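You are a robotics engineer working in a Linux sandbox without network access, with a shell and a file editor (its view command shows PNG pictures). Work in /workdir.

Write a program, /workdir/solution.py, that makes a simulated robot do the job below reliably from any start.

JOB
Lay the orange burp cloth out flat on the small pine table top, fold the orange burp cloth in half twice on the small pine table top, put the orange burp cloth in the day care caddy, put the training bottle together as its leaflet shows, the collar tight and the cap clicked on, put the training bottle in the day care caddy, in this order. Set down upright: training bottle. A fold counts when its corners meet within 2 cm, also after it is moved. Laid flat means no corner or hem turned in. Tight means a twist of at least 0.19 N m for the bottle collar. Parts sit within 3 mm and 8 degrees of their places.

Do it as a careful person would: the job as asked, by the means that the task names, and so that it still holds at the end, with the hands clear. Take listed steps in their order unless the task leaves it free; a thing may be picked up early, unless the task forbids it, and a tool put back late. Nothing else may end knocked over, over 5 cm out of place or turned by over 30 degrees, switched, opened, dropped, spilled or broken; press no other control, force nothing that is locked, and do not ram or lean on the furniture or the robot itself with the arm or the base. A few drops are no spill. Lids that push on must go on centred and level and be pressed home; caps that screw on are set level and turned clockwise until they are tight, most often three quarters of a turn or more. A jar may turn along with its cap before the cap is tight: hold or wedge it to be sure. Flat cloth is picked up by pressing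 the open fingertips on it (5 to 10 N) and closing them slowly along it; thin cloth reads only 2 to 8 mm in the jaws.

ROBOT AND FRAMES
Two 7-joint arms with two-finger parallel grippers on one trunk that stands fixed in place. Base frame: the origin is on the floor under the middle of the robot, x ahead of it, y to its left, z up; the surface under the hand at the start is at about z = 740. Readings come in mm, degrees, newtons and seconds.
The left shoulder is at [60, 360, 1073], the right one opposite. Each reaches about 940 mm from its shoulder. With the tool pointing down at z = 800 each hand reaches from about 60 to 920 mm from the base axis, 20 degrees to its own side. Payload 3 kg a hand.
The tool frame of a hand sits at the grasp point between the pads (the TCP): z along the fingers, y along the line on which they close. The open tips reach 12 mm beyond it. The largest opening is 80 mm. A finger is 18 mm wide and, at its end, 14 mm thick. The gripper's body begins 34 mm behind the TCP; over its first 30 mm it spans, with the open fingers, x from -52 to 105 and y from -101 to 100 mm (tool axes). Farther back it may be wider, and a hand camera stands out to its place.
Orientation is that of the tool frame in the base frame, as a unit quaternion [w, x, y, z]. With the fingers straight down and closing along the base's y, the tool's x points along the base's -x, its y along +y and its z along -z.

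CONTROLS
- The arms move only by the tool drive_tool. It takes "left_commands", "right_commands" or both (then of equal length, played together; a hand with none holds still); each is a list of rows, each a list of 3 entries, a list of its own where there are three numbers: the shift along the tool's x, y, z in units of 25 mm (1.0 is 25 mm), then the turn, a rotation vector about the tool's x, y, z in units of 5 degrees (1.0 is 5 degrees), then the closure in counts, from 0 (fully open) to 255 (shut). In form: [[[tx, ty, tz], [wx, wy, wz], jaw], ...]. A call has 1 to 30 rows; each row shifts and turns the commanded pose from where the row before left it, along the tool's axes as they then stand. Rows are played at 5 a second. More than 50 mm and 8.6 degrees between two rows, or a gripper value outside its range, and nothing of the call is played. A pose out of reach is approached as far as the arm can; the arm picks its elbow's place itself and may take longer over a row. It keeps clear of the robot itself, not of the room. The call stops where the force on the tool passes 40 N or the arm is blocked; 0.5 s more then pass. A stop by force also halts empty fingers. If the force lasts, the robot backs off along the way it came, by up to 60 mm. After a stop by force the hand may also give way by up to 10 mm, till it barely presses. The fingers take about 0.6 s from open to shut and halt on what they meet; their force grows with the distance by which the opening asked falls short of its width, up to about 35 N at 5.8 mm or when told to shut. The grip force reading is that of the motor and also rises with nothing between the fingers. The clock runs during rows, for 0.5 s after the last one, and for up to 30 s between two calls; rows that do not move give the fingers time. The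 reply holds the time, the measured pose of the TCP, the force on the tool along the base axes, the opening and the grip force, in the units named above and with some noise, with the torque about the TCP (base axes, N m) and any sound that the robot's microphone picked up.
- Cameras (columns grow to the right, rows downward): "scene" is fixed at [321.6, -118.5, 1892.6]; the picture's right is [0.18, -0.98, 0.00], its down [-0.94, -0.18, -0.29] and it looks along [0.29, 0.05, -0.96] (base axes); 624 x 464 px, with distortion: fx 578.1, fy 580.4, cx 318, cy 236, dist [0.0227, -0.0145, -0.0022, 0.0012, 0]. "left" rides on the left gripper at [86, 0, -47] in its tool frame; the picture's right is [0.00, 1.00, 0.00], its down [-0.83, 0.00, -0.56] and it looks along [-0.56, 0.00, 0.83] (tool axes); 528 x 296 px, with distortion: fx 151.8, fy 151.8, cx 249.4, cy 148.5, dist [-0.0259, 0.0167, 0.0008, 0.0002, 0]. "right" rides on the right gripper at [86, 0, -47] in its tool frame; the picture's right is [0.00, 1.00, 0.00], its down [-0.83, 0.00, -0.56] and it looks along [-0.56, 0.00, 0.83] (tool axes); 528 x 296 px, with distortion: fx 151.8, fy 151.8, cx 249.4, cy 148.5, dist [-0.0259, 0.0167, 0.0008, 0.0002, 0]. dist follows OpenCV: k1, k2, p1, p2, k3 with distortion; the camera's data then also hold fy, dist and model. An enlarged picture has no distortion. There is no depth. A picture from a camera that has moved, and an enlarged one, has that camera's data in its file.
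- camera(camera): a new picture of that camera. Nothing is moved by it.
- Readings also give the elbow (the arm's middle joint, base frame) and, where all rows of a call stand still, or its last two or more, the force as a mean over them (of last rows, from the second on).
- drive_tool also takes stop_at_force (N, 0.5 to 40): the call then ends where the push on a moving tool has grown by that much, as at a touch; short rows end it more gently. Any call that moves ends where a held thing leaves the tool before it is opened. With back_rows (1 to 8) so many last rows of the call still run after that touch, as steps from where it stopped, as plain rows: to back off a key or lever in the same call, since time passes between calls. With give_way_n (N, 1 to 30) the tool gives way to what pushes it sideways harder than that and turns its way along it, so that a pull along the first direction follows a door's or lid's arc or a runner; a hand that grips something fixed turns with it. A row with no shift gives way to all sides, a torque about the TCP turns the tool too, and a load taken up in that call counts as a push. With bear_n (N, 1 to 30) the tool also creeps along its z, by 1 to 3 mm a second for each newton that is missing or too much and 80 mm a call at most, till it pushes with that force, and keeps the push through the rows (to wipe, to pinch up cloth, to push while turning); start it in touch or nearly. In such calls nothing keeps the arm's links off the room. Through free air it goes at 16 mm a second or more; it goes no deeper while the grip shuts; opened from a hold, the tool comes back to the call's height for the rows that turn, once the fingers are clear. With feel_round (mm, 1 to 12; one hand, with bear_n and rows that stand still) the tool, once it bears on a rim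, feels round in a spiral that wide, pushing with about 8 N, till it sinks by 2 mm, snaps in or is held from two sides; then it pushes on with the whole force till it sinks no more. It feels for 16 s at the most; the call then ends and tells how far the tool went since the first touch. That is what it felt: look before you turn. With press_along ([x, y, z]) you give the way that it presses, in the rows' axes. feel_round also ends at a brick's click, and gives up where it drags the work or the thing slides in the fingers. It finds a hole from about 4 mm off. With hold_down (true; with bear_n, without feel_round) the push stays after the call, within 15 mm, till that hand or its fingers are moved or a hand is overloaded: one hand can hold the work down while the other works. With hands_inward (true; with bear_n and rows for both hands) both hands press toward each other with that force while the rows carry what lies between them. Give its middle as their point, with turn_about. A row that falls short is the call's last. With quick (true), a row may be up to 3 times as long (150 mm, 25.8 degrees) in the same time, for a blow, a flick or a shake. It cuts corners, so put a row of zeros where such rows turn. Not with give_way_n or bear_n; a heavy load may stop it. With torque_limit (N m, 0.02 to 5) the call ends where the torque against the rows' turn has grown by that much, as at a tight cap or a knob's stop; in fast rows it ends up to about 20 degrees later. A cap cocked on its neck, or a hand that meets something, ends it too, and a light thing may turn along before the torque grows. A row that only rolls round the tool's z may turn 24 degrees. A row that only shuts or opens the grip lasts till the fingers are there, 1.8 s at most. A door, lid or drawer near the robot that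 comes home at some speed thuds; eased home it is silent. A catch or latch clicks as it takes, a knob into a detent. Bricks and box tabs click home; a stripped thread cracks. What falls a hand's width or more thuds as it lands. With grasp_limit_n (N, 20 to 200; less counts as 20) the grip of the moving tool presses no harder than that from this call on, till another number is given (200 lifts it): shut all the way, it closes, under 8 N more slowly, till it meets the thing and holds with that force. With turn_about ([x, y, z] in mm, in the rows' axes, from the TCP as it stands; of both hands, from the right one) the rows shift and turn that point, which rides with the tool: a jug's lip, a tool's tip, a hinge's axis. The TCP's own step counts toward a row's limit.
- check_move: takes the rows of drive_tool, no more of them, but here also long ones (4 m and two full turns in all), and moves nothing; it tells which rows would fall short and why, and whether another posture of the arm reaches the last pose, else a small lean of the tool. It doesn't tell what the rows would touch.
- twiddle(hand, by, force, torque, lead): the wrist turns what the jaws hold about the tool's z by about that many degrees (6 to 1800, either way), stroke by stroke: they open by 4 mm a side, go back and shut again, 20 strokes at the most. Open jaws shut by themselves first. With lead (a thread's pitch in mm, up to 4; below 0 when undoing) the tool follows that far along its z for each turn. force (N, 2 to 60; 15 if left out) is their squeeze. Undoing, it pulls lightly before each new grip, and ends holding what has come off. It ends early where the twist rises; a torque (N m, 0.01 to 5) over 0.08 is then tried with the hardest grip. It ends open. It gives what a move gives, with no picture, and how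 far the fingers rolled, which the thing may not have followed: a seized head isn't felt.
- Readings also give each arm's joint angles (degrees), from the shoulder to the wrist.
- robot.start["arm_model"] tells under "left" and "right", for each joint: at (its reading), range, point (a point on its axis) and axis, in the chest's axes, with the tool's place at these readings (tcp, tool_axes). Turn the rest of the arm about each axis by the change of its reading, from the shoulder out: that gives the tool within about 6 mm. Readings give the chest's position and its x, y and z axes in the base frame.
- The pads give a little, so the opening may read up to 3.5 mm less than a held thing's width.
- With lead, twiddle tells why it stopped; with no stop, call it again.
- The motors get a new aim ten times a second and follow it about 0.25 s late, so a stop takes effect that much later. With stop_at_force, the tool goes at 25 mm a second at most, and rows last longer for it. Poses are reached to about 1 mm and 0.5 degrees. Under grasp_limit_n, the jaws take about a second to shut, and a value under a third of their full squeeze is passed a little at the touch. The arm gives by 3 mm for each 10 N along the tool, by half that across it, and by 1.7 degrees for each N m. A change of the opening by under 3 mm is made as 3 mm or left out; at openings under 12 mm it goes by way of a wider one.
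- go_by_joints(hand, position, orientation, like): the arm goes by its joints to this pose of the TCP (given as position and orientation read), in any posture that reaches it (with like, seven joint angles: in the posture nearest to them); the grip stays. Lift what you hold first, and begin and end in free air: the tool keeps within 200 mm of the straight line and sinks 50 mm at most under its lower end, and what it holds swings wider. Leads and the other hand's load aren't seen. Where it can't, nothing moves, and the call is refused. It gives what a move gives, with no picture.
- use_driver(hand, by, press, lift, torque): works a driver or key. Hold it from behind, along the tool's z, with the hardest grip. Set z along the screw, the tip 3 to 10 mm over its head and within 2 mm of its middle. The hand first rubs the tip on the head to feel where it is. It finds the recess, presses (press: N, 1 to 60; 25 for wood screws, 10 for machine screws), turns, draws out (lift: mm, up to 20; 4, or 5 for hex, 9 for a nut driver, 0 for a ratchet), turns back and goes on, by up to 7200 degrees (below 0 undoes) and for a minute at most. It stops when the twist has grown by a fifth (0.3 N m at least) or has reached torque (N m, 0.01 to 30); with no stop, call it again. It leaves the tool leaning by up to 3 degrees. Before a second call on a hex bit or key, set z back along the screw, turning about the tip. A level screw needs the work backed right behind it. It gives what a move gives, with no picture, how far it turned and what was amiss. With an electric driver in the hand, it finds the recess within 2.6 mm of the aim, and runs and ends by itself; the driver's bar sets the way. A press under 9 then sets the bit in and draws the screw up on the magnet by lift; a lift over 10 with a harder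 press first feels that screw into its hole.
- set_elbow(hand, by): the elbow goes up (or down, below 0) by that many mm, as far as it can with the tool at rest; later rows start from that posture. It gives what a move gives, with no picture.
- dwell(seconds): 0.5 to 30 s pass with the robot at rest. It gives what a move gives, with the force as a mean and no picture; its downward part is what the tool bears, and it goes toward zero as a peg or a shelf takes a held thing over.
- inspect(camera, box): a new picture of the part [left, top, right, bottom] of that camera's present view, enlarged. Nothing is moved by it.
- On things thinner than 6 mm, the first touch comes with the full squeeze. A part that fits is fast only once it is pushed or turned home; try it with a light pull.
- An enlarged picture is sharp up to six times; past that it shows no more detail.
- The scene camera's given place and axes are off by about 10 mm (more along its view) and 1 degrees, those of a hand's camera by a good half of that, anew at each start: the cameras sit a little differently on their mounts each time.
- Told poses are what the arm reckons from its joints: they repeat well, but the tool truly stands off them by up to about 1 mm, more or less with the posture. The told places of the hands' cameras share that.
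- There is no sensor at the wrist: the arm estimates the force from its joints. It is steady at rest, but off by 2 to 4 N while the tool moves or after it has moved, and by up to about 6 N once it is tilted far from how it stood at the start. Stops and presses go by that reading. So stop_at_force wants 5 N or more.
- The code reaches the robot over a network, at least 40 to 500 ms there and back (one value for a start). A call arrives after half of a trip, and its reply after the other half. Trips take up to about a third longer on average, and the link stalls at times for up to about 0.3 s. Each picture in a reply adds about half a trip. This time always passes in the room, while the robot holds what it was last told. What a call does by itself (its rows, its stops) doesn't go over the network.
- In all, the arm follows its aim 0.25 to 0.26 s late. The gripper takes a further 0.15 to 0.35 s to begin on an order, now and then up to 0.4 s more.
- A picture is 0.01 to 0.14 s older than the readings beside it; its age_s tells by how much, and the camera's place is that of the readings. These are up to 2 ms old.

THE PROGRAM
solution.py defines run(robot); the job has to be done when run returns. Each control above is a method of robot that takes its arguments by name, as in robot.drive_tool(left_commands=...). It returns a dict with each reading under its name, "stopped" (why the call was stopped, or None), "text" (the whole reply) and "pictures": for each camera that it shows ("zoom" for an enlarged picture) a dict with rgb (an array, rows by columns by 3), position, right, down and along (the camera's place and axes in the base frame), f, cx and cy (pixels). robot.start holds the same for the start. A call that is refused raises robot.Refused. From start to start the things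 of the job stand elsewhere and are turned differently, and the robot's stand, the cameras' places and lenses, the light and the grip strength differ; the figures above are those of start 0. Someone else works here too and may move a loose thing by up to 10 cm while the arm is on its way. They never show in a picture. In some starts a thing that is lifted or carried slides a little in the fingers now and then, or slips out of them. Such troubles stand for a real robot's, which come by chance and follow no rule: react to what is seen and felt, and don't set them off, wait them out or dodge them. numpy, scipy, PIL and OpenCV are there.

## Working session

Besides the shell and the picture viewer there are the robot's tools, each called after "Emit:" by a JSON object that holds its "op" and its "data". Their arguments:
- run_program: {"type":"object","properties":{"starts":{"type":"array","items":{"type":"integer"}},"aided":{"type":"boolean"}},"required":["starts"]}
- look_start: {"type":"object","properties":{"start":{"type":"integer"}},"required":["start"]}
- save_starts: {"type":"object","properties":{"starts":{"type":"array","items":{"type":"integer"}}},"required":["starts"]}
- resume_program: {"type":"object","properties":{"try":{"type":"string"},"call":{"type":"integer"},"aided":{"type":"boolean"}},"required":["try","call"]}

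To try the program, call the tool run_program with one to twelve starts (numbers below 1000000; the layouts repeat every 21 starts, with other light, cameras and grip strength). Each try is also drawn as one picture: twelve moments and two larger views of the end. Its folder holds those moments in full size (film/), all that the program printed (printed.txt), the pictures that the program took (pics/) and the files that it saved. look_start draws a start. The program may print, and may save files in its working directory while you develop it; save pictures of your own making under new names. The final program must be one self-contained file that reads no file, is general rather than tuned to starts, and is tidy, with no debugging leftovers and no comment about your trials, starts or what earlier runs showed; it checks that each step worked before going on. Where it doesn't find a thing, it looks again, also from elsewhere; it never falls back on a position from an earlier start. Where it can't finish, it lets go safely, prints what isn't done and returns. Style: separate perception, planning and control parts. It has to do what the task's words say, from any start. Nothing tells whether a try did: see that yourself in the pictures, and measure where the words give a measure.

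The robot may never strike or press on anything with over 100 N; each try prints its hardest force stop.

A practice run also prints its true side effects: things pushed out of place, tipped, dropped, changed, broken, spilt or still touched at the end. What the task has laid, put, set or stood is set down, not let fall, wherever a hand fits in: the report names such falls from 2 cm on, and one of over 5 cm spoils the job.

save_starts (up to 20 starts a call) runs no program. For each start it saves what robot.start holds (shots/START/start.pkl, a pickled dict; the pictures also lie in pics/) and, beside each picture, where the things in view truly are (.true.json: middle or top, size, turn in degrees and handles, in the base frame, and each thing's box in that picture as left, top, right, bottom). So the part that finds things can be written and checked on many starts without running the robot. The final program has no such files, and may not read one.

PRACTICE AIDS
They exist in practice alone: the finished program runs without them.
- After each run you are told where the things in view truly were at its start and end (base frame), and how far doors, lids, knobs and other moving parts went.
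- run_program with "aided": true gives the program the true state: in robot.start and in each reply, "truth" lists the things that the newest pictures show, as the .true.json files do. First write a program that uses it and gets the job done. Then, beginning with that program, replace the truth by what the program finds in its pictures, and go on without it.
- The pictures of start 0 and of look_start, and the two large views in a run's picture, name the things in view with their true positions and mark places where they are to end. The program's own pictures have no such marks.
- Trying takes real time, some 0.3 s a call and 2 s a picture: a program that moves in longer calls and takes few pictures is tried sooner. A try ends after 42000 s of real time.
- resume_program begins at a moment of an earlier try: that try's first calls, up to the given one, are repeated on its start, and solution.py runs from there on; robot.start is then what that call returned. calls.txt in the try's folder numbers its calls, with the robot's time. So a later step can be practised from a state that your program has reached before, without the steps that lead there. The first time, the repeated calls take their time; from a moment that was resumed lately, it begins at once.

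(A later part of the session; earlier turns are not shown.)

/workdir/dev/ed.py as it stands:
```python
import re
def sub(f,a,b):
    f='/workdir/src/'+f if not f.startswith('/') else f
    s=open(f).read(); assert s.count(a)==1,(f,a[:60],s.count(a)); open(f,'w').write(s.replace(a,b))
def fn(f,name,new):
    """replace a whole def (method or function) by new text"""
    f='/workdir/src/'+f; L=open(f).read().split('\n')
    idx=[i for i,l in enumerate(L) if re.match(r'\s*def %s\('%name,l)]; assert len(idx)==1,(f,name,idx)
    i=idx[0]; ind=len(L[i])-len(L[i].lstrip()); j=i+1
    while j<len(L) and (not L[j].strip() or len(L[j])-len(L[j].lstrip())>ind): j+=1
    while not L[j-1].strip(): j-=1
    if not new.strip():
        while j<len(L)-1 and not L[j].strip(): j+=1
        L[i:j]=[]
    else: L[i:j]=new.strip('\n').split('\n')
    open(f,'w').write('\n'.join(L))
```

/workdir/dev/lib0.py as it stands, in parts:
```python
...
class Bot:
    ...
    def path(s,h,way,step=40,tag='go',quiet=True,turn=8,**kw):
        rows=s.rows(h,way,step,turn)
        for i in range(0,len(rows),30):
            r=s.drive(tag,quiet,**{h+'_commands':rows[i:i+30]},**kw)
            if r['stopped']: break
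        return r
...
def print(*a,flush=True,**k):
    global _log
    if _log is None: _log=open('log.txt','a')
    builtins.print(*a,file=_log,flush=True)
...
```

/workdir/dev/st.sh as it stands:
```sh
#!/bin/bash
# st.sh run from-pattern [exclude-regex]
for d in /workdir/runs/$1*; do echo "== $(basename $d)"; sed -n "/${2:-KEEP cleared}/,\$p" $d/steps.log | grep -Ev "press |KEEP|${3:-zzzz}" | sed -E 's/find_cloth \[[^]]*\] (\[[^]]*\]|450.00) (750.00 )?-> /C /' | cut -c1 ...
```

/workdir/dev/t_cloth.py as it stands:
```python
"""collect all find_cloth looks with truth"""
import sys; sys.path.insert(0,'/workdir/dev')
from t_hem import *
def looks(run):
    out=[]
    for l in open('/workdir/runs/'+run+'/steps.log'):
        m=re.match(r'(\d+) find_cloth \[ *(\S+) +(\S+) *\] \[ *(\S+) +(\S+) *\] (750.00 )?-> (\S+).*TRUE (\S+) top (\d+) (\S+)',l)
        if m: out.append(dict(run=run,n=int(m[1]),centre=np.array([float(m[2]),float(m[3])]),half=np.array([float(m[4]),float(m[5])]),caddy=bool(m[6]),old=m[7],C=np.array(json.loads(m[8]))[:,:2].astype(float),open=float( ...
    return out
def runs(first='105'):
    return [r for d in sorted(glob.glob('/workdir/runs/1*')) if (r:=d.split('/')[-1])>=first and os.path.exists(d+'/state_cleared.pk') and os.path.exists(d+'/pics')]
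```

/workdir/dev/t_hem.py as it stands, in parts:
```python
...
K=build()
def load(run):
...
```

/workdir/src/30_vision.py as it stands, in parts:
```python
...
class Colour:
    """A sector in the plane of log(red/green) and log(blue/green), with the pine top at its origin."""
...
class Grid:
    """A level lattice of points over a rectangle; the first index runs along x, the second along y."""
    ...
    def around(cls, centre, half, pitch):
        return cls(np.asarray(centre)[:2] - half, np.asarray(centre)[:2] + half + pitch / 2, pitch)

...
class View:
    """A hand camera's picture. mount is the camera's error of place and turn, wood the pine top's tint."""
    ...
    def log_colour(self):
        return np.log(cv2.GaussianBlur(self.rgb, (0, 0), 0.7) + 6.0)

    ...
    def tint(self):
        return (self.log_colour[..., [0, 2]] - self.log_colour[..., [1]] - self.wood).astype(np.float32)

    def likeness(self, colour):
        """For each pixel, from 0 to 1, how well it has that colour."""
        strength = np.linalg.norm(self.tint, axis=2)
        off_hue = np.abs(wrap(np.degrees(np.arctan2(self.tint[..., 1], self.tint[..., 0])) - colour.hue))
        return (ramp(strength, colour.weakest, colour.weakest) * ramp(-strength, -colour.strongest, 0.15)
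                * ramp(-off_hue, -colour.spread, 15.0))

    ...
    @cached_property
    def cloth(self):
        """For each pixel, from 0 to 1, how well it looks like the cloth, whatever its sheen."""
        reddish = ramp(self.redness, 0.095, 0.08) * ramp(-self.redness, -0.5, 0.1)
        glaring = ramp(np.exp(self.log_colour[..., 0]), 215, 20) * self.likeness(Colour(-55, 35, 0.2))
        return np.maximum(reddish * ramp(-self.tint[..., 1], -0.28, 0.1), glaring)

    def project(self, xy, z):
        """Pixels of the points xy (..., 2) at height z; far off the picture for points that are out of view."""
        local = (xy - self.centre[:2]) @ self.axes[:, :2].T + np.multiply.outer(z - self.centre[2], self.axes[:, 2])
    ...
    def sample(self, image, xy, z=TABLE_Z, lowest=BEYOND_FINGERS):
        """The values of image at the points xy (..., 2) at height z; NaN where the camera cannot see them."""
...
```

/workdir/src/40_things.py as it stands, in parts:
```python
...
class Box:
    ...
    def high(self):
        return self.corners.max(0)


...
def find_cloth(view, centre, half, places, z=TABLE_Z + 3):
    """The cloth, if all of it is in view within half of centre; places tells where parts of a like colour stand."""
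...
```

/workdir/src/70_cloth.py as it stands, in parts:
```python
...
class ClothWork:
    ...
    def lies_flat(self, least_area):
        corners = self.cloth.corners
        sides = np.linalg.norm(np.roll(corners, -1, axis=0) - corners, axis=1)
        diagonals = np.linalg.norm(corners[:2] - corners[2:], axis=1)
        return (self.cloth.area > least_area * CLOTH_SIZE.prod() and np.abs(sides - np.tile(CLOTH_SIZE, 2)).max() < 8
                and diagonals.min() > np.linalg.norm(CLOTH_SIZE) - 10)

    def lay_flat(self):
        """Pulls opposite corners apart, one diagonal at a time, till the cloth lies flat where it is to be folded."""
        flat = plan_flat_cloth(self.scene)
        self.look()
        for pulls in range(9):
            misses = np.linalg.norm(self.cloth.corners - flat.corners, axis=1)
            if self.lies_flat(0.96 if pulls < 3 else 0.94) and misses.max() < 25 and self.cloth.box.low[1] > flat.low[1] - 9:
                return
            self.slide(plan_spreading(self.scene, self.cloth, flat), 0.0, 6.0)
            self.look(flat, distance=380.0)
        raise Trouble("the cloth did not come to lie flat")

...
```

View /workdir/view/a.jpg

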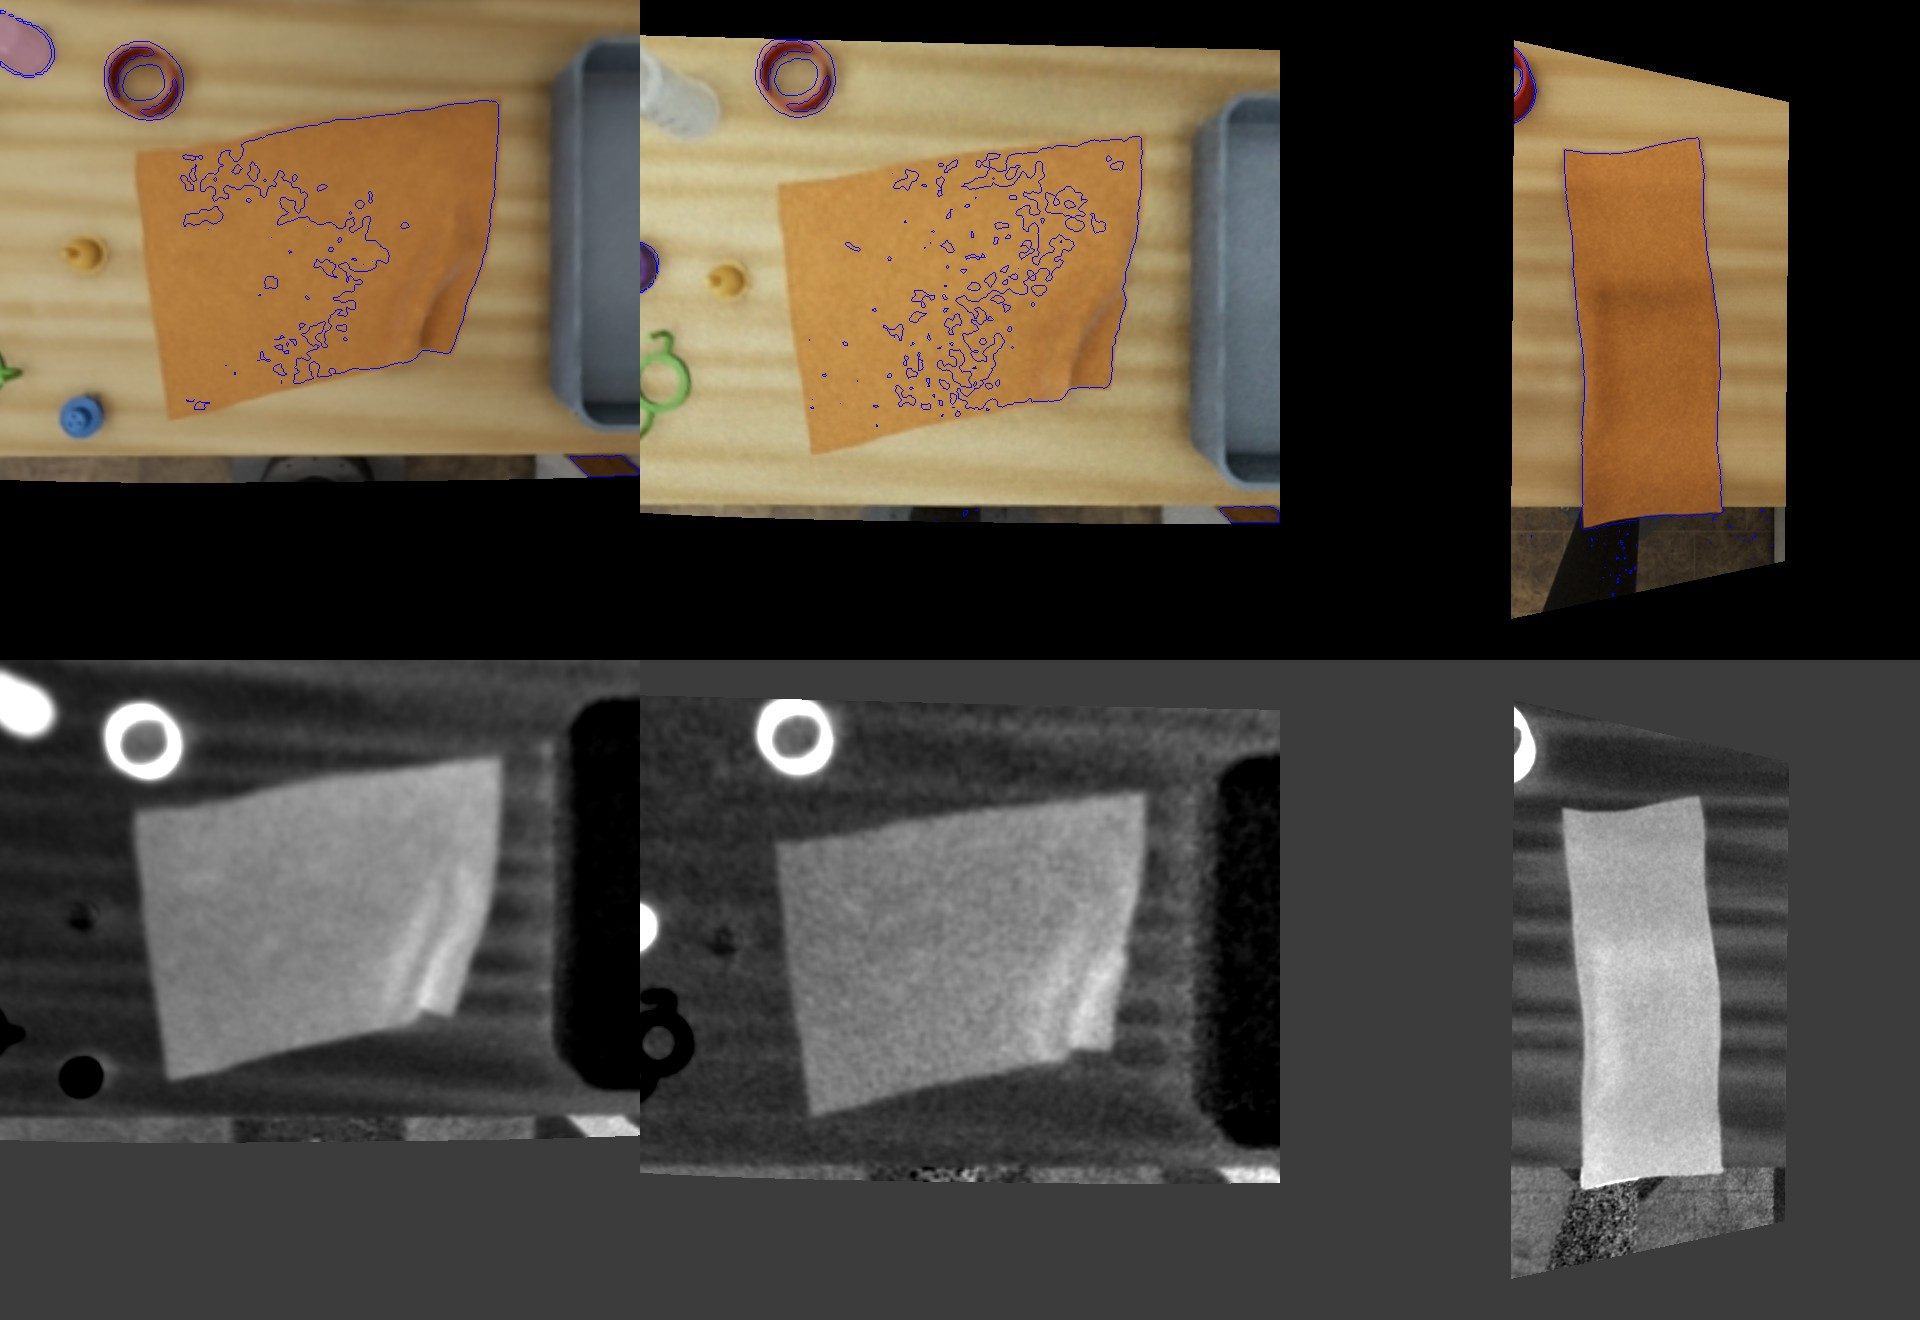

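```bash
cd /workdir; cat > /tmp/b.py <<'E'
import sys; sys.path.insert(0,'/workdir/dev')
from t_cloth import *
from scipy import ndimage
import warnings; warnings.simplefilter('ignore')
D=[]
for run in runs('100'):
    try:
        ls=looks(run); L=load(run); sc=pickle.load(open(f'/workdir/runs/{run}/state_cleared.pk','rb'))['scene']
    except Exception as e: print(run,repr(e)[:80]); continue
    for l in ls:
        try: v,P,_=L(l['n'],'right')
        except Exception as e: continue
        l['table']=sc['table']; l['places']=sc['places']; l['caddyb']=sc['caddy']; l['view']={k:(x.astype(np.uint8) if k=='rgb' else x) for k,x in v.__dict__.items()}; D.append(l)
pickle.dump(D,open('/workdir/data/looks.pk','wb')); print(len(D),len({d['run'][4:] for d in D}))
E
python /tmp/b.py; cat > /tmp/c.py <<'E'
import sys; sys.path.insert(0,'/workdir/dev')
from t_cloth import *
from scipy import ndimage
import warnings; warnings.simplefilter('ignore')
D=pickle.load(open('/workdir/data/looks.pk','rb'))
def mk(l):
    v=K.View.__new__(K.View); v.__dict__.update(l['view']); v.rgb=v.rgb.astype(np.float32); return v
S={}
for l in D:
    if l['caddy']: continue
    v=mk(l); g=K.Grid.around(l['centre'],l['half'],2.0)
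    r=v.sample(cv2.GaussianBlur(v.redness,(0,0),1),g.xy,743); b=v.sample(v.log_colour[...,0],g.xy,743)
    fr=l['table']['centre'][0]-360
    on=(g.xy[...,0]>fr+8)&(g.xy[...,1]>K.Box(**l['caddyb']).high[1]+20)&(g.xy[...,0]<fr+470)&(g.xy[...,1]<l['table']['centre'][1]+450)
    for p in l['places'].values(): on&=np.linalg.norm(g.xy-p,axis=2)>70
    m=ndimage.binary_opening((r>.055)&on,iterations=2); lab,n=ndimage.label(m)
    if not n: continue
    m=ndimage.binary_fill_holes(lab==1+np.argmax(np.bincount(lab.ravel())[1:]))
    inn=ndimage.binary_erosion(m,iterations=4); out=~ndimage.binary_dilation(m,iterations=5)&on&np.isfinite(r)&ndimage.binary_dilation(m,iterations=25)
    fl=(g.xy[...,0]<fr-35)&np.isfinite(r)&(np.abs(g.xy[...,1])<220)
    if inn.sum()<500 or out.sum()<200: continue
    wb=np.median(b[out])
    S.setdefault(l['run'][4:],[]).append([*np.percentile(r[inn],[1,50]),*np.percentile(r[out],[50,99]),np.percentile(b[inn],1)-wb,*( [np.percentile(r[fl],90),np.percentile(b[fl],90)-wb] if fl.sum()>100 else [np.nan]*2),np.exp(wb)])
for k,s in S.items():
    s=np.array(s); print(k.ljust(9),len(s),'cloth1%% min %.3f  med %.3f..%.3f | wood50 %.3f..%.3f 99max %.3f | cloth dark %.2f | floor red %.3f bright %.2f | woodR %d..%d'%(s[:,0].min(),s[:,1].min(),s[:,1].max(),s[:,2].min(),s[:,2].max(),s[:,3].max(),s[:,4].min(),np.nanmax(s[:,5]),np.nanmax(s[:,6]),s[:,7].min(),s[:,7].max()))
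E
python /tmp/c.py
```

```text
100_start212 FileNotFoundError(2, 'No such file or directory')
100_start215 FileNotFoundError(2, 'No such file or directory')
100_start218 FileNotFoundError(2, 'No such file or directory')
100_start220 FileNotFoundError(2, 'No such file or directory')
100_start228 FileNotFoundError(2, 'No such file or directory')
100_start230 FileNotFoundError(2, 'No such file or directory')
103_start228 FileNotFoundError(2, 'No such file or directory')
460 20
start212  13 cloth1% min 0.114  med 0.138..0.209 | wood50 -0.018..-0.007 99max 0.035 | cloth dark -0.60 | floor red 0.054 bright -0.61 | woodR 146..190
start228  32 cloth1% min 0.093  med 0.121..0.196 | wood50 -0.017..0.004 99max 0.038 | cloth dark -0.38 | floor red 0.053 bright -0.28 | woodR 167..203
start211  13 cloth1% min 0.102  med 0.133..0.199 | wood50 -0.013..-0.002 99max 0.049 | cloth dark -0.60 | floor red 0.059 bright -0.57 | woodR 159..188
start213  11 cloth1% min 0.106  med 0.126..0.190 | wood50 -0.011..-0.001 99max 0.031 | cloth dark -0.37 | floor red 0.047 bright -0.52 | woodR 168..188
start214  38 cloth1% min 0.115  med 0.139..0.195 | wood50 -0.018..-0.004 99max 0.037 | cloth dark -0.54 | floor red 0.068 bright -0.46 | woodR 98..127
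start216  32 cloth1% min 0.101  med 0.125..0.171 | wood50 -0.009..0.003 99max 0.029 | cloth dark -0.38 | floor red 0.061 bright -0.63 | woodR 158..190
start217  32 cloth1% min 0.116  med 0.135..0.189 | wood50 -0.009..-0.001 99max 0.032 | cloth dark -0.46 | floor red 0.065 bright -0.66 | woodR 146..187
start218  39 cloth1% min 0.050  med 0.084..0.168 | wood50 -0.027..0.011 99max 0.071 | cloth dark -0.52 | floor red 0.028 bright -0.64 | woodR 209..259
start223  15 cloth1% min 0.125  med 0.146..0.194 | wood50 -0.009..-0.001 99max 0.034 | cloth dark -0.36 | floor red 0.070 bright -0.53 | woodR 135..165
start227  12 cloth1% min 0.106  med 0.123..0.189 | wood50 -0.017..-0.004 99max 0.027 | cloth dark -0.44 | floor red 0.047 bright -0.25 | woodR 171..191
start222  16 cloth1% min 0.107  med 0.139..0.186 | wood50 -0.005..0.008 99max 0.038 | cloth dark -0.35 | floor red 0.066 bright -0.54 | woodR 144..172
start224  15 cloth1% min 0.104  med 0.125..0.189 | wood50 -0.016..0.000 99max 0.043 | cloth dark -0.46 | floor red 0.045 bright -0.48 | woodR 156..194
start225  29 cloth1% min 0.068  med 0.097..0.182 | wood50 -0.016..0.004 99max 0.036 | cloth dark -0.36 | floor red nan bright nan | woodR 129..172
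start226  32 cloth1% min 0.059  med 0.090..0.175 | wood50 -0.010..0.008 99max 0.048 | cloth dark -0.36 | floor red 0.069 bright -0.48 | woodR 165..210
start229  23 cloth1% min 0.088  med 0.115..0.180 | wood50 -0.011..-0.002 99max 0.036 | cloth dark -0.39 | floor red 0.045 bright -0.38 | woodR 173..205
start233  16 cloth1% min 0.081  med 0.118..0.181 | wood50 -0.027..-0.016 99max 0.023 | cloth dark -0.61 | floor red 0.065 bright -0.46 | woodR 145..182
start238  18 cloth1% min 0.083  med 0.127..0.180 | wood50 -0.010..0.014 99max 0.048 | cloth dark -0.37 | floor red 0.065 bright -0.77 | woodR 168..202
start239  14 cloth1% min 0.103  med 0.131..0.212 | wood50 -0.015..-0.006 99max 0.052 | cloth dark -0.61 | floor red 0.053 bright -0.39 | woodR 153..188
start242  10 cloth1% min 0.101  med 0.124..0.177 | wood50 -0.013..-0.006 99max 0.025 | cloth dark -0.42 | floor red 0.049 bright -0.84 | woodR 171..191
start251  21 cloth1% min 0.109  med 0.132..0.184 | wood50 -0.014..0.001 99max 0.031 | cloth dark -0.38 | floor red 0.056 bright -0.70 | woodR 148..193
```

```bash
cd /workdir; cat > /tmp/c.py <<'E'
import sys; sys.path.insert(0,'/workdir/dev')
from t_cloth import *
from scipy import ndimage
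import warnings; warnings.simplefilter('ignore')
D=pickle.load(open('/workdir/data/looks.pk','rb'))
def mk(l):
    v=K.View.__new__(K.View); v.__dict__.update(l['view']); v.rgb=v.rgb.astype(np.float32); return v
A=[[],[],[]]
for l in D:
    if l['caddy']: continue
    v=mk(l); g=K.Grid.around(l['centre'],l['half'],2.0)
    r=v.sample(cv2.GaussianBlur(v.redness,(0,0),1),g.xy,743); b=np.exp(v.sample(v.log_colour[...,0],g.xy,743))-6
    fr=l['table']['centre'][0]-360
    on=(g.xy[...,0]>fr+8)&(g.xy[...,1]>K.Box(**l['caddyb']).high[1]+5)&(g.xy[...,0]<fr+470)&(g.xy[...,1]<l['table']['centre'][1]+450)
    for p in l['places'].values(): on&=np.linalg.norm(g.xy-p,axis=2)>70
    m=ndimage.binary_opening((r>.055)&on,iterations=2); lab,n=ndimage.label(m)
    if not n: continue
    m=ndimage.binary_fill_holes(lab==1+np.argmax(np.bincount(lab.ravel())[1:]))
    inn=ndimage.binary_erosion(m,iterations=4); out=~ndimage.binary_dilation(m,iterations=5)&on&np.isfinite(r)&ndimage.binary_dilation(m,iterations=25)
    fl=(g.xy[...,0]<fr-35)&np.isfinite(r)&(np.abs(g.xy[...,1])<220)
    for a,k in zip(A,(inn,out,fl)): a.append(np.c_[b[k],r[k]])
A=[np.concatenate(a) for a in A]
for lo in range(20,256,16):
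    print(lo,*['| %7d %s'%(len(x),np.round(np.percentile(x,p),3).tolist() if len(x)>50 else '') for a,p in zip(A,([.1,1,50],[50,99,99.9],[50,90,99])) for x in [a[(a[:,0]>=lo)&(a[:,0]<lo+16),1]]])
E
python /tmp/c.py
```

```text
20 |       0  |      42  |   21161 [-0.01, 0.052, 0.086]
36 |       2  |    1037 [0.021, 0.06, 0.072] |   22688 [0.029, 0.065, 0.085]
52 |    2761 [0.136, 0.177, 0.252] |    4180 [0.02, 0.084, 0.246] |   40524 [0.034, 0.056, 0.075]
68 |   21366 [0.104, 0.154, 0.23] |   21497 [0.015, 0.076, 0.186] |   30428 [0.033, 0.052, 0.067]
84 |  102892 [0.113, 0.144, 0.182] |   89113 [-0.004, 0.06, 0.084] |   17094 [0.032, 0.049, 0.065]
100 |  242253 [0.121, 0.13, 0.161] |  161828 [-0.004, 0.054, 0.205] |    7428 [0.028, 0.045, 0.06]
116 |  396545 [0.113, 0.121, 0.164] |  262847 [-0.001, 0.04, 0.061] |    4426 [0.025, 0.037, 0.051]
132 |  733957 [0.103, 0.112, 0.162] |  456810 [-0.001, 0.038, 0.05] |    1341 [0.021, 0.03, 0.034]
148 | 1415259 [0.078, 0.096, 0.147] |  697839 [-0.0, 0.041, 0.049] |     208 [0.021, 0.028, 0.03]
164 | 1576694 [0.07, 0.08, 0.135] |  836347 [-0.004, 0.035, 0.044] |      28 
180 |  929746 [0.064, 0.077, 0.123] |  624836 [-0.013, 0.024, 0.034] |       3 
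196 |  234187 [0.057, 0.065, 0.113] |  231316 [-0.021, 0.021, 0.032] |       0 
212 |  163863 [0.054, 0.063, 0.106] |   86597 [-0.018, 0.021, 0.058] |       0 
228 |  195916 [0.053, 0.059, 0.092] |   85212 [-0.024, 0.056, 0.067] |       0 
244 |  102019 [0.039, 0.051, 0.082] |   86462 [-0.024, 0.064, 0.074] |       0 
```

```bash
cd /workdir; cat > /tmp/d.py <<'E'
import sys; sys.path.insert(0,'/workdir/dev')
from t_cloth import *
import warnings; warnings.simplefilter('ignore')
D=pickle.load(open('/workdir/data/looks.pk','rb'))
def mk(l):
    v=K.View.__new__(K.View); v.__dict__.update(l['view']); v.rgb=v.rgb.astype(np.float32); return v
ramp=K.ramp
def new(s,glare):
    R=np.exp(s.log_colour[...,0]); th=np.interp(R,(76,196),(0.11,0.052))
    red=ramp(s.redness,th,0.06)*ramp(-s.redness,-.5,.1)*ramp(-s.tint[...,1],-.28,.1)
    return np.maximum(red,ramp(R,215,20)*s.likeness(K.Colour(-55,35,.2))) if glare else red
O=[]
for l in D:
    pl={p:l['places'][p.name] for p in K.PARTS if p.name in l['places']}; o=[]
    for k in range(3):
        v=mk(l)
        if k: v.cloth=new(v,k==1)
        o.append(K.find_cloth(v,l['centre'],l['half'],{} if l['caddy'] else pl,750. if l['caddy'] else 743.))
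    O.append([c and c.__dict__|{'box':c.box.__dict__} for c in o])
pickle.dump(O,open('/tmp/O.pk','wb'))
E
python /tmp/d.py; cat > /tmp/e.py <<'E'
import pickle,numpy as np
np.set_printoptions(precision=3,suppress=True,linewidth=200)
D=pickle.load(open('/workdir/data/looks.pk','rb')); O=pickle.load(open('/tmp/O.pk','rb')); A=272*372
fl=[];st=[];fo=[]
for i,(l,o) in enumerate(zip(D,O)):
    ar=[c['area']/A if c else np.nan for c in o]
    if np.isnan(ar).any() and not np.isnan(ar).all() or np.nanmax(ar+[0])-np.nanmin(ar+[9])>.03: print(l['run'],l['n'],l['open'],np.array(ar),l['half'])
    if np.isnan(ar).any(): continue
    if l['open']>=.94 and l['half'][0]<400: fl.append([l['open']]+ar+[np.mean([np.linalg.norm(c['corners']-t,axis=1).min() for t in l['C']]) for c in o]+[min(np.linalg.norm(c['corners'][:2]-c['corners'][2:],axis=1)) for c in o[:2]]+[min(np.linalg.norm(l['C'][:2]-l['C'][2:],axis=1))])
    elif .47<l['open']<.53: st.append(ar+[x for c in o for x in np.sort(c['box']['size'])])
    elif l['open']<.3: fo.append(ar+[x for c in o for x in np.sort(c['box']['size'])])
fl=np.array(fl); print(fl[np.argsort(fl[:,0])][::2]); print(np.mean(st,0),np.max(st,0),np.mean(fo,0),np.max(fo,0),sep='\n')
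E
python /tmp/e.py
```

```text
109_start216 234 0.97 [0.929 0.961 0.961] [440.  467.5]
109_start218 51 0.6 [0.578 0.612 0.611] [440.  467.5]
110_start214 80 0.79 [  nan 0.774 0.774] [181. 231.]
111_start218 51 0.6 [0.577 0.609 0.608] [440.  467.5]
111_start218 124 0.98 [0.967 0.973 0.725] [181. 231.]
111_start218 149 1.0 [0.966 0.974 0.889] [440.  467.5]
111_start218 150 1.0 [0.976 0.982 0.951] [169.7 214.2]
111_start218 198 1.0 [0.973 0.979 0.65 ] [440.  467.5]
111_start218 199 1.0 [0.979 0.989 0.952] [172.9 220. ]
111_start218 222 1.0 [0.992 0.998 0.863] [181. 231.]
111_start218 251 1.0 [0.985 0.989 0.806] [168.  216.2]
111_start218 279 1.0 [0.98  0.987 0.72 ] [440.  467.5]
111_start218 280 1.0 [0.992 0.996 0.838] [165.7 215.4]
111_start218 308 1.0 [0.963 0.986 0.954] [440.  467.5]
111_start218 309 1.0 [0.99  0.995 0.931] [166.5 217.2]
111_start218 332 1.0 [0.992 1.001 0.963] [181. 231.]
111_start218 355 1.0 [0.996 1.003 0.894] [181. 231.]
111_start228 107 0.93 [0.892 0.928 0.928] [440.  467.5]
113_start218 51 0.6 [0.577 0.609 0.608] [440.  467.5]
113_start218 125 0.98 [0.965 0.971 0.719] [181. 231.]
113_start227 92 0.88 [0.842 0.875 0.875] [440.  467.5]
115_start225 82 0.59 [0.562 0.598 0.598] [440.  467.5]
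115_start225 107 0.88 [0.456 0.845 0.845] [440.  467.5]
115_start225 125 0.88 [0.464 0.85  0.85 ] [440.  467.5]
115_start225 143 0.88 [0.471 0.852 0.852] [440.  467.5]
115_start225 162 0.88 [0.471 0.844 0.844] [440.  467.5]
115_start225 181 0.88 [0.479 0.84  0.84 ] [440.  467.5]
115_start225 199 0.88 [0.476 0.847 0.847] [440.  467.5]
115_start225 217 0.88 [0.457 0.846 0.846] [440.  467.5]
115_start225 235 0.88 [0.485 0.847 0.847] [440.  467.5]
115_start225 253 0.88 [0.475 0.852 0.852] [440.  467.5]
115_start226 67 0.6 [0.559 0.611 0.611] [440.  467.5]
115_start226 92 0.89 [0.392 0.877 0.877] [440.  467.5]
115_start226 112 0.89 [0.371 0.872 0.872] [440.  467.5]
115_start226 130 0.89 [0.404 0.869 0.869] [440.  467.5]
115_start226 148 0.89 [0.373 0.874 0.874] [440.  467.5]
115_start226 166 0.89 [0.392 0.876 0.876] [440.  467.5]
115_start226 185 0.89 [0.829 0.877 0.877] [440.  467.5]
115_start226 186 0.89 [0.841 0.885 0.885] [184.4 230.8]
115_start229 170 0.99 [0.944 0.984 0.984] [440.  467.5]
115_start229 185 0.99 [0.944 0.976 0.976] [440.  467.5]
115_start229 200 0.99 [0.943 0.986 0.986] [440.  467.5]
115_start229 216 0.99 [0.945 0.983 0.983] [440.  467.5]
115_start233 80 0.6 [0.552 0.595 0.595] [440.  467.5]
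115_start233 105 0.68 [0.608 0.662 0.662] [440.  467.5]
115_start238 68 0.6 [0.546 0.608 0.608] [440.  467.5]
[[  0.94    0.918   0.931   0.931   4.082   3.034   3.034 450.006 452.554 458.368]
 [  0.94    0.913   0.929   0.929   5.515   4.066   4.066 440.454 443.27  448.131]
 [  0.95    0.934   0.941   0.941   3.863   3.674   3.674 438.631 439.815 445.246]
 [  0.95    0.934   0.944   0.944   4.452   3.689   3.689 445.825 447.876 454.533]
 [  0.95    0.923   0.94    0.94    4.38    2.943   2.943 428.439 432.02  437.549]
 [  0.96    0.942   0.954   0.954   5.38    4.725   4.725 450.028 452.232 460.027]
 [  0.96    0.934   0.942   0.929   4.548   3.532   3.664 447.2   450.    456.602]
 [  0.96    0.938   0.947   0.947   3.796   2.43    2.43  445.028 447.604 451.616]
 [  0.96    0.946   0.955   0.955   3.534   2.756   2.756 448.261 449.658 454.657]
 [  0.96    0.955   0.966   0.966   3.866   3.186   3.186 453.848 455.834 461.863]
 [  0.97    0.944   0.956   0.956   3.495   2.884   2.884 442.797 443.373 448.857]
 [  0.97    0.956   0.971   0.971   4.232   2.938   2.938 445.    447.8   453.001]
 [  0.97    0.959   0.971   0.971   3.559   2.394   2.394 446.4   449.401 453.001]
 [  0.97    0.967   0.979   0.979   3.932   3.194   3.194 454.437 455.619 462.232]
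 [  0.97    0.943   0.959   0.959   4.525   2.885   2.885 441.512 444.325 449.624]
 [  0.97    0.947   0.948   0.948   4.511   4.638   4.638 450.601 449.802 457.2  ]
 [  0.98    0.958   0.979   0.979   3.941   2.818   2.818 452.451 455.027 461.053]
 [  0.98    0.954   0.962   0.962   3.729   2.681   2.681 453.206 455.409 459.401]
 [  0.98    0.964   0.973   0.973   4.148   3.83    3.83  456.004 456.602 463.416]
 [  0.98    0.963   0.971   0.971   3.718   3.157   3.157 454.437 455.619 461.642]
 [  0.98    0.968   0.985   0.985   3.977   2.84    2.84  454.221 457.611 463.629]
 [  0.98    0.965   0.971   0.719   4.326   3.578  29.857 455.467 456.277 463.484]
 [  0.98    0.971   0.978   0.978   3.321   3.155   3.155 455.409 456.004 460.619]
 [  0.98    0.969   0.984   0.984   3.847   3.356   3.356 454.605 456.4   461.425]
 [  0.98    0.966   0.979   0.979   3.716   2.803   2.803 457.611 459.605 464.221]
 [  0.98    0.967   0.97    0.97    4.14    4.125   4.125 455.619 456.213 463.206]
 [  0.99    0.961   0.981   0.981   5.238   4.445   4.445 453.803 457.404 462.611]
 [  0.99    0.964   0.978   0.978   4.132   2.789   2.789 453.416 456.425 462.823]
 [  0.99    0.963   0.974   0.974   3.472   2.814   2.814 451.4   453.6   459.401]
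 [  0.99    0.966   0.984   0.984   4.38    3.199   3.199 454.814 457.611 462.823]
 [  0.99    0.973   0.987   0.987   4.421   3.487   3.487 457.552 459.527 465.242]
 [  1.      0.992   1.001   0.963   3.611   3.215   3.588 457.451 458.039 463.847]
 [  1.      0.996   1.003   0.894   3.842   3.118  26.638 457.232 458.039 463.847]
 [  1.      0.979   0.989   0.952   3.592   2.541   3.288 454.468 456.502 461.499]
 [  1.      0.985   0.989   0.806   3.714   3.281  26.818 454.667 454.493 461.247]
 [  1.      0.974   0.985   0.985   4.173   4.19    4.19  458.26  458.847 466.154]
 [  1.      0.968   0.98    0.98    4.219   3.698   3.698 454.437 455.409 462.823]]
[  0.495   0.501   0.501 146.454 381.892 147.548 382.759 147.548 382.758]
[  0.512   0.518   0.518 160.572 395.804 161.646 397.811 161.646 397.811]
[  0.259   0.26    0.26  145.476 194.191 145.775 194.207 145.775 194.207]
[  0.276   0.278   0.278 157.537 228.    158.336 228.    158.336 228.   ]
```

```bash
cd /workdir; python - <<'E'
import sys; sys.path.insert(0,'dev')
from ed import *
fn('30_vision.py','cloth','''
    def cloth(self):
        """For each pixel, from 0 to 1, how well it looks like the cloth, which pales where it is bright."""
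        red = np.exp(self.log_colour[..., 0])
        reddish = ramp(self.redness, np.interp(red, (76, 196), (0.11, 0.052)), 0.06) * ramp(-self.redness, -0.5, 0.1)
        glaring = ramp(red, 215, 20) * self.likeness(Colour(-55, 35, 0.2))
        return np.maximum(reddish * ramp(-self.tint[..., 1], -0.28, 0.1), glaring)
''')
sub('70_cloth.py','0.96 if pulls < 3 else 0.94','0.968 if pulls < 3 else 0.95')
sub('70_cloth.py','np.linalg.norm(CLOTH_SIZE) - 10)','np.linalg.norm(CLOTH_SIZE) - 8)')
E
tail -12 runs/115_start224/steps.log | cut -c1-220; tail -22 runs/115_start224/calls.log | cut -c1-260
```

```text
540 find_caddy Box[710.  -82.2][720. 935.]0.0 -> Box[ 567.5 -397.6][340. 210.]-0.4
544 find_cloth [ 567.5 -397.6] [180. 115.] 750.00 -> 0.254 Box[ 586.5 -395.1][192.4 144.6]3.0 [[495,-465],[683,-462],[676,-322],[496,-331]] TRUE [[489,-334,746],[488,-336,745],[499,-338,748],[494,-330,748]] top 760 0.28 
548 find_upright ((name band 744.00) (handle ring 818.00)) [439.  -26.2] [480.   14.8] -> ([459.3  -7.2] 0.27) (err [ 0.3 -0.2] tz 745.00 tilt 0)
548 find_handles [459.3  -7.2] 818.00 -> 54.00 (-126.00 (825.00 850.00))
548 hover_over right training bottle (0.00) -> [459.3  -7.2 864.   56.6   0.    0. ]
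552 take right training bottle (0.00) -> [459.3  -7.2 864.   56.6   0.    0. ]
563 find_upright ((name band 744.00) (handle ring 818.00)) [ 350.  -299.7] [1010.   395.3] -> ([500.8  36.8] 0.08) (err [42.8 44.8] tz 745.00 tilt 0)
569 find_upright ((name band 744.00) (handle ring 818.00)) [ 350.  -299.7] [1010.   395.3] -> ([980.8 231. ] 0.00) (err [522.8 239. ] tz 745.00 tilt 0)
572 ! find_dropped right training bottle a hand did not get where it was sent (out of reach)
572 ! pack a hand did not get where it was sent (out of reach)
572 > let_go
582 let_go -> None
566 None inspect {'camera': 'left', 'box': [80, 0, 418, 189]} 
567 900.4 drive_tool  l[8] [750.3, 281.7, 1065.6] F[-1.0, 0.3, -0.8] Tz-0.02 w79.5 g0.1 E[336, 440, 1228] ["left joints allow a turn about the tool's z of: [150.0, -170.0]"]
568 902.0 drive_tool  l[1] [750.0, 279.9, 1066.0] F[-1.7, -0.1, -1.7] Tz-0.02 w79.5 g0.1 E[335, 442, 1229] ["left joints allow a turn about the tool's z of: [150.0, -170.0]"]
569 None inspect {'camera': 'left', 'box': [77, 0, 415, 189]} 
# find_upright ((name band 744.00) (handle ring 818.00)) [ 350.  -299.7] [1010.   395.3] -> ([980.8 231. ] 0.00) (err [522.8 239. ] tz 745.00 tilt 0)
570 904.7 drive_tool  l[11] [630.2, 107.6, 1065.6] F[-0.8, -3.1, -0.2] Tz0.09 w79.5 g0.1 E[334, 408, 1243] ['left hand out of reach, approached as far as the arm can: row 6 (row 6: the arm would meet the other arm; short by 30.0 mm and 0.0', "left joints allow
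571 905.6 drive_tool  l[6] [630.5, 108.3, 1065.5] F[-1.2, -2.0, -0.5] Tz0.0 w79.5 g0.0 E[334, 408, 1243] ['left hand out of reach, approached as far as the arm can: row 1 (row 1: the arm would meet the other arm; short by 38.0 mm and 0.0', "left joints allow a
572 906.6 drive_tool  l[6] [630.5, 108.3, 1065.5] F[-1.1, -1.9, -0.5] Tz0.0 w79.5 g0.0 E[334, 408, 1243] ['left hand out of reach, approached as far as the arm can: row 1 (row 1: the arm would meet the other arm; short by 38.0 mm and 0.0', "left joints allow a
# ! find_dropped right training bottle a hand did not get where it was sent (out of reach)
# ! pack a hand did not get where it was sent (out of reach)
# > let_go
573 907.7 drive_tool  l[2] [630.5, 108.6, 1075.3] F[0.3, -1.9, -2.9] Tz0.0 w79.5 g0.0 E[332, 407, 1248] ["left joints allow a turn about the tool's z of: [180.0, -30.0]"]
574 908.6 drive_tool  l[1] [630.5, 108.6, 1075.0] F[0.4, -2.0, -2.9] Tz0.0 w79.5 g0.1 E[332, 407, 1248] ["left joints allow a turn about the tool's z of: [180.0, -30.0]"]
575 911.9 drive_tool  l[9] [401.5, 377.7, 1075.9] F[-2.4, -0.7, -1.5] Tz0.09 w79.5 g0.1 E[48, 674, 1162] ["left joints allow a turn about the tool's z of: [170.0, -270.0]"]
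576 913.6 drive_tool  l[1] [398.5, 381.8, 1090.5] F[-2.8, -0.5, -0.5] Tz0.14 w79.5 g0.0 E[45, 672, 1168] ["left joints allow a turn about the tool's z of: [170.0, -270.0]"]
577 914.7 drive_tool  r[2] [459.4, -7.0, 1014.2] F[1.0, 0.1, -0.7] Tz-0.06 w79.9 g0.0 E[127, -301, 1387] J[36, 1, 6, 126, 0, 53, -15] ["right joints allow a turn about the tool's z of: [130.0, -190.0]"]
578 915.6 drive_tool  r[1] [459.4, -6.9, 1014.0] F[1.0, 0.2, -0.7] Tz-0.07 w79.9 g0.0 E[127, -301, 1387] J[36, 1, 6, 126, 0, 53, -15] ["right joints allow a turn about the tool's z of: [130.0, -190.0]"]
579 916.8 go_by_joints {'hand': 'right'} r[0] [459.4, -6.9, 1014.1] F[1.0, 0.1, -0.5] Tz-0.07 w79.9 g0.0 E[127, -301, 1387] J[36, 1, 6, 126, 0, 53, -15] 
580 919.3 drive_tool  r[9] [570.0, -320.7, 1014.3] F[-1.1, 1.1, -0.3] Tz-0.02 w79.9 g0.0 E[129, -358, 1391] J[18, -2, -13, 130, -1, 52, -85] ["right joints allow a turn about the tool's z of: [200.0, -120.0]"]
581 920.5 go_by_joints {'hand': 'right'} r[0] [570.4, -321.1, 1014.2] F[-1.1, -0.2, 0.7] Tz0.13 w79.9 g0.1 E[130, -358, 1392] J[18, -2, -13, 130, -1, 52, -85] 
582 921.6 drive_tool  r[2] [569.3, -320.4, 1090.0] F[0.2, 0.3, -0.3] Tz-0.21 w79.9 g0.1 E[104, -364, 1397] J[18, -7, -13, 124, -2, 63, -84] ["right joints allow a turn about the tool's z of: [200.0, -120.0]"]
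# let_go -> None
```

```bash
cd /workdir; dev/st.sh 115_start229 "KEEP flat" | head -40 | cut -c1-170; grep -n "stopped\|force" runs/115_start233/calls.log | grep -v "stop_at_force" | cut -c1-260 | head
```

```text
== 115_start229
170 C 0.944 Box[542.4 -61.2][274.1 373.3]-0.3 [[407,-244],[673,-248],[673,117],[408,120]] TRUE [[404,-248,741],[679,-250,741],[678,125,741],[400,127,741]] top 744 0.99 ga
171 C 0.965 Box[543.2 -60.8][276.2 374.3]-0.3 [[406,-245],[677,-249],[676,121],[406,123]] TRUE [[404,-248,741],[679,-250,741],[678,125,741],[400,127,741]] top 744 0.99 ga
171 lay_flat -> None
185 C 0.944 Box[542.6 -61. ][273.6 372.6]-0.2 [[407,-244],[674,-248],[673,116],[408,121]] TRUE [[404,-248,741],[679,-250,741],[678,125,741],[400,127,741]] top 744 0.99 ga
186 C 0.962 Box[543.5 -61. ][275.6 374.6]-0.2 [[407,-246],[677,-249],[677,119],[406,123]] TRUE [[404,-248,741],[679,-250,741],[678,125,741],[400,127,741]] top 744 0.99 ga
186 lay_flat -> None
200 C 0.943 Box[542.4 -60.8][274.1 374.3]-0.3 [[407,-245],[673,-249],[672,115],[408,120]] TRUE [[404,-248,741],[679,-250,741],[678,125,741],[400,127,741]] top 744 0.99 ga
201 C 0.964 Box[543.5 -61. ][275.6 374.6]-0.2 [[407,-246],[678,-249],[677,120],[406,123]] TRUE [[404,-248,741],[679,-250,741],[678,125,741],[400,127,741]] top 744 0.99 ga
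201 lay_flat -> None
216 C 0.945 Box[542.4 -60.7][274.2 374.3]-0.3 [[406,-244],[675,-248],[673,115],[407,119]] TRUE [[404,-248,741],[679,-250,741],[678,125,741],[400,127,741]] top 744 0.99 ga
217 C 0.966 Box[543.2 -60.3][276.2 375.2]-0.3 [[406,-245],[677,-249],[677,119],[406,124]] TRUE [[404,-248,741],[679,-250,741],[678,125,741],[400,127,741]] top 744 0.99 ga
217 lay_flat -> None
232 pinch 48.00 -> True
233 find_pale_hem [540.6  90.8] 179.66 -> 114.86
233 find_pale_hem [540.6  90.8] -0.34 -> 119.02
233 pinched_evenly left 4.50 -> True
234 find_pale_hem [ 540.3 -217.5] 179.66 -> 112.58
234 find_pale_hem [ 540.3 -217.5] -0.34 -> 119.27
234 pinched_evenly right 4.50 -> True
253 C 0.493 Box[555.8 -60.3][139.8 380. ]0.8 [[492,-250],[625,-249],[621,131],[489,121]] TRUE [[491,-252,741],[497,-253,741],[493,125,741],[486,125,741]] top 757 0.5 gaps
253 fold_once -> None
271 C 0.498 Box[ 525.6 -107.3][384.8 145.3]1.6 [[348,-180],[719,-165],[711,-31],[331,-43]] TRUE [[722,-164,741],[722,-160,741],[345,-172,741],[345,-180,740]] top 757 0.53
275 find_front_edge Box[711.4 -83.2][720. 935.]0.0 -107.30 -> 349.41 (true 350.00)
275 find_hem [ 409.4 -107.3] 180.00 100.00 -> 67.93
289 C 0.496 Box[ 521.2 -109.4][383.7 143.1]1.2 [[345,-181],[714,-170],[711,-36],[328,-46]] TRUE [[717,-169,741],[717,-164,741],[343,-174,741],[342,-181,740]] top 757 0.51
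293 find_front_edge Box[709.4 -83.2][720. 935.]0.0 -109.39 -> 349.66 (true 350.00)
293 find_hem [ 409.7 -109.4] 180.00 100.00 -> 70.77
308 C 0.497 Box[ 520.5 -108.7][384.2 142.1]1.2 [[345,-181],[713,-170],[710,-36],[327,-44]] TRUE [[715,-170,741],[715,-165,741],[342,-174,741],[342,-182,740]] top 756 0.51
312 find_front_edge Box[709.7 -83.2][720. 935.]0.0 -108.70 -> 349.72 (true 350.00)
312 find_hem [ 409.7 -108.7] 180.00 100.00 -> 72.23
312 turn_to_edge 90.00 14.00 -> 12.23
315 can_follow right ([ 337.9 -124.5  847.8   90.   -25.     0. ] [ 337.9 -124.5  767.8   90.   -25.     0. ] [ 341.9 -124.5  751.9   90.   -25.     0. ] [ 353.9 -124.5  
318 scoop 349.72 -124.54 -> [ 357.2 -124.5  745. ]
328 C 0.258 Box[ 624.2 -109.2][194.  144.4]1.6 [[534,-181],[720,-174],[718,-37],[530,-40]] TRUE [[720,-170,741],[720,-166,741],[709,-168,744],[721,-172,744]] top 756 0.26
328 fold_again -> None
333 find_caddy Box[709.7 -83.2][720. 935.]0.0 -> Box[ 568.2 -397.9][340. 210.]-0.5
354 C 0.257 Box[ 421.  -110.3][194.2 143.8]-4.1 [[320,-169],[509,-188],[520,-47],[334,-36]] TRUE [[334,-37,736],[333,-41,735],[342,-41,743],[332,-36,739]] top 754 0.26 ga
357 find_front_edge Box[709.7 -83.2][720. 935.]0.0 -110.30 -> 349.60 (true 350.00)
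357 find_hem [ 409.6 -110.3] 180.00 100.00 -> 83.32
682:500 731.9 drive_tool {'bear_n': 30} l[5] [563.4, -1.4, 857.3] F[-0.2, -0.4, 1.4] Tz0.16 w42.8 g30.6 E[280, 282, 1302] ["left joints allow a turn about the tool's z of: [270.0, -120.0]", 'stopped in row 5 (left hand): the force on the tool passed its limit 
```

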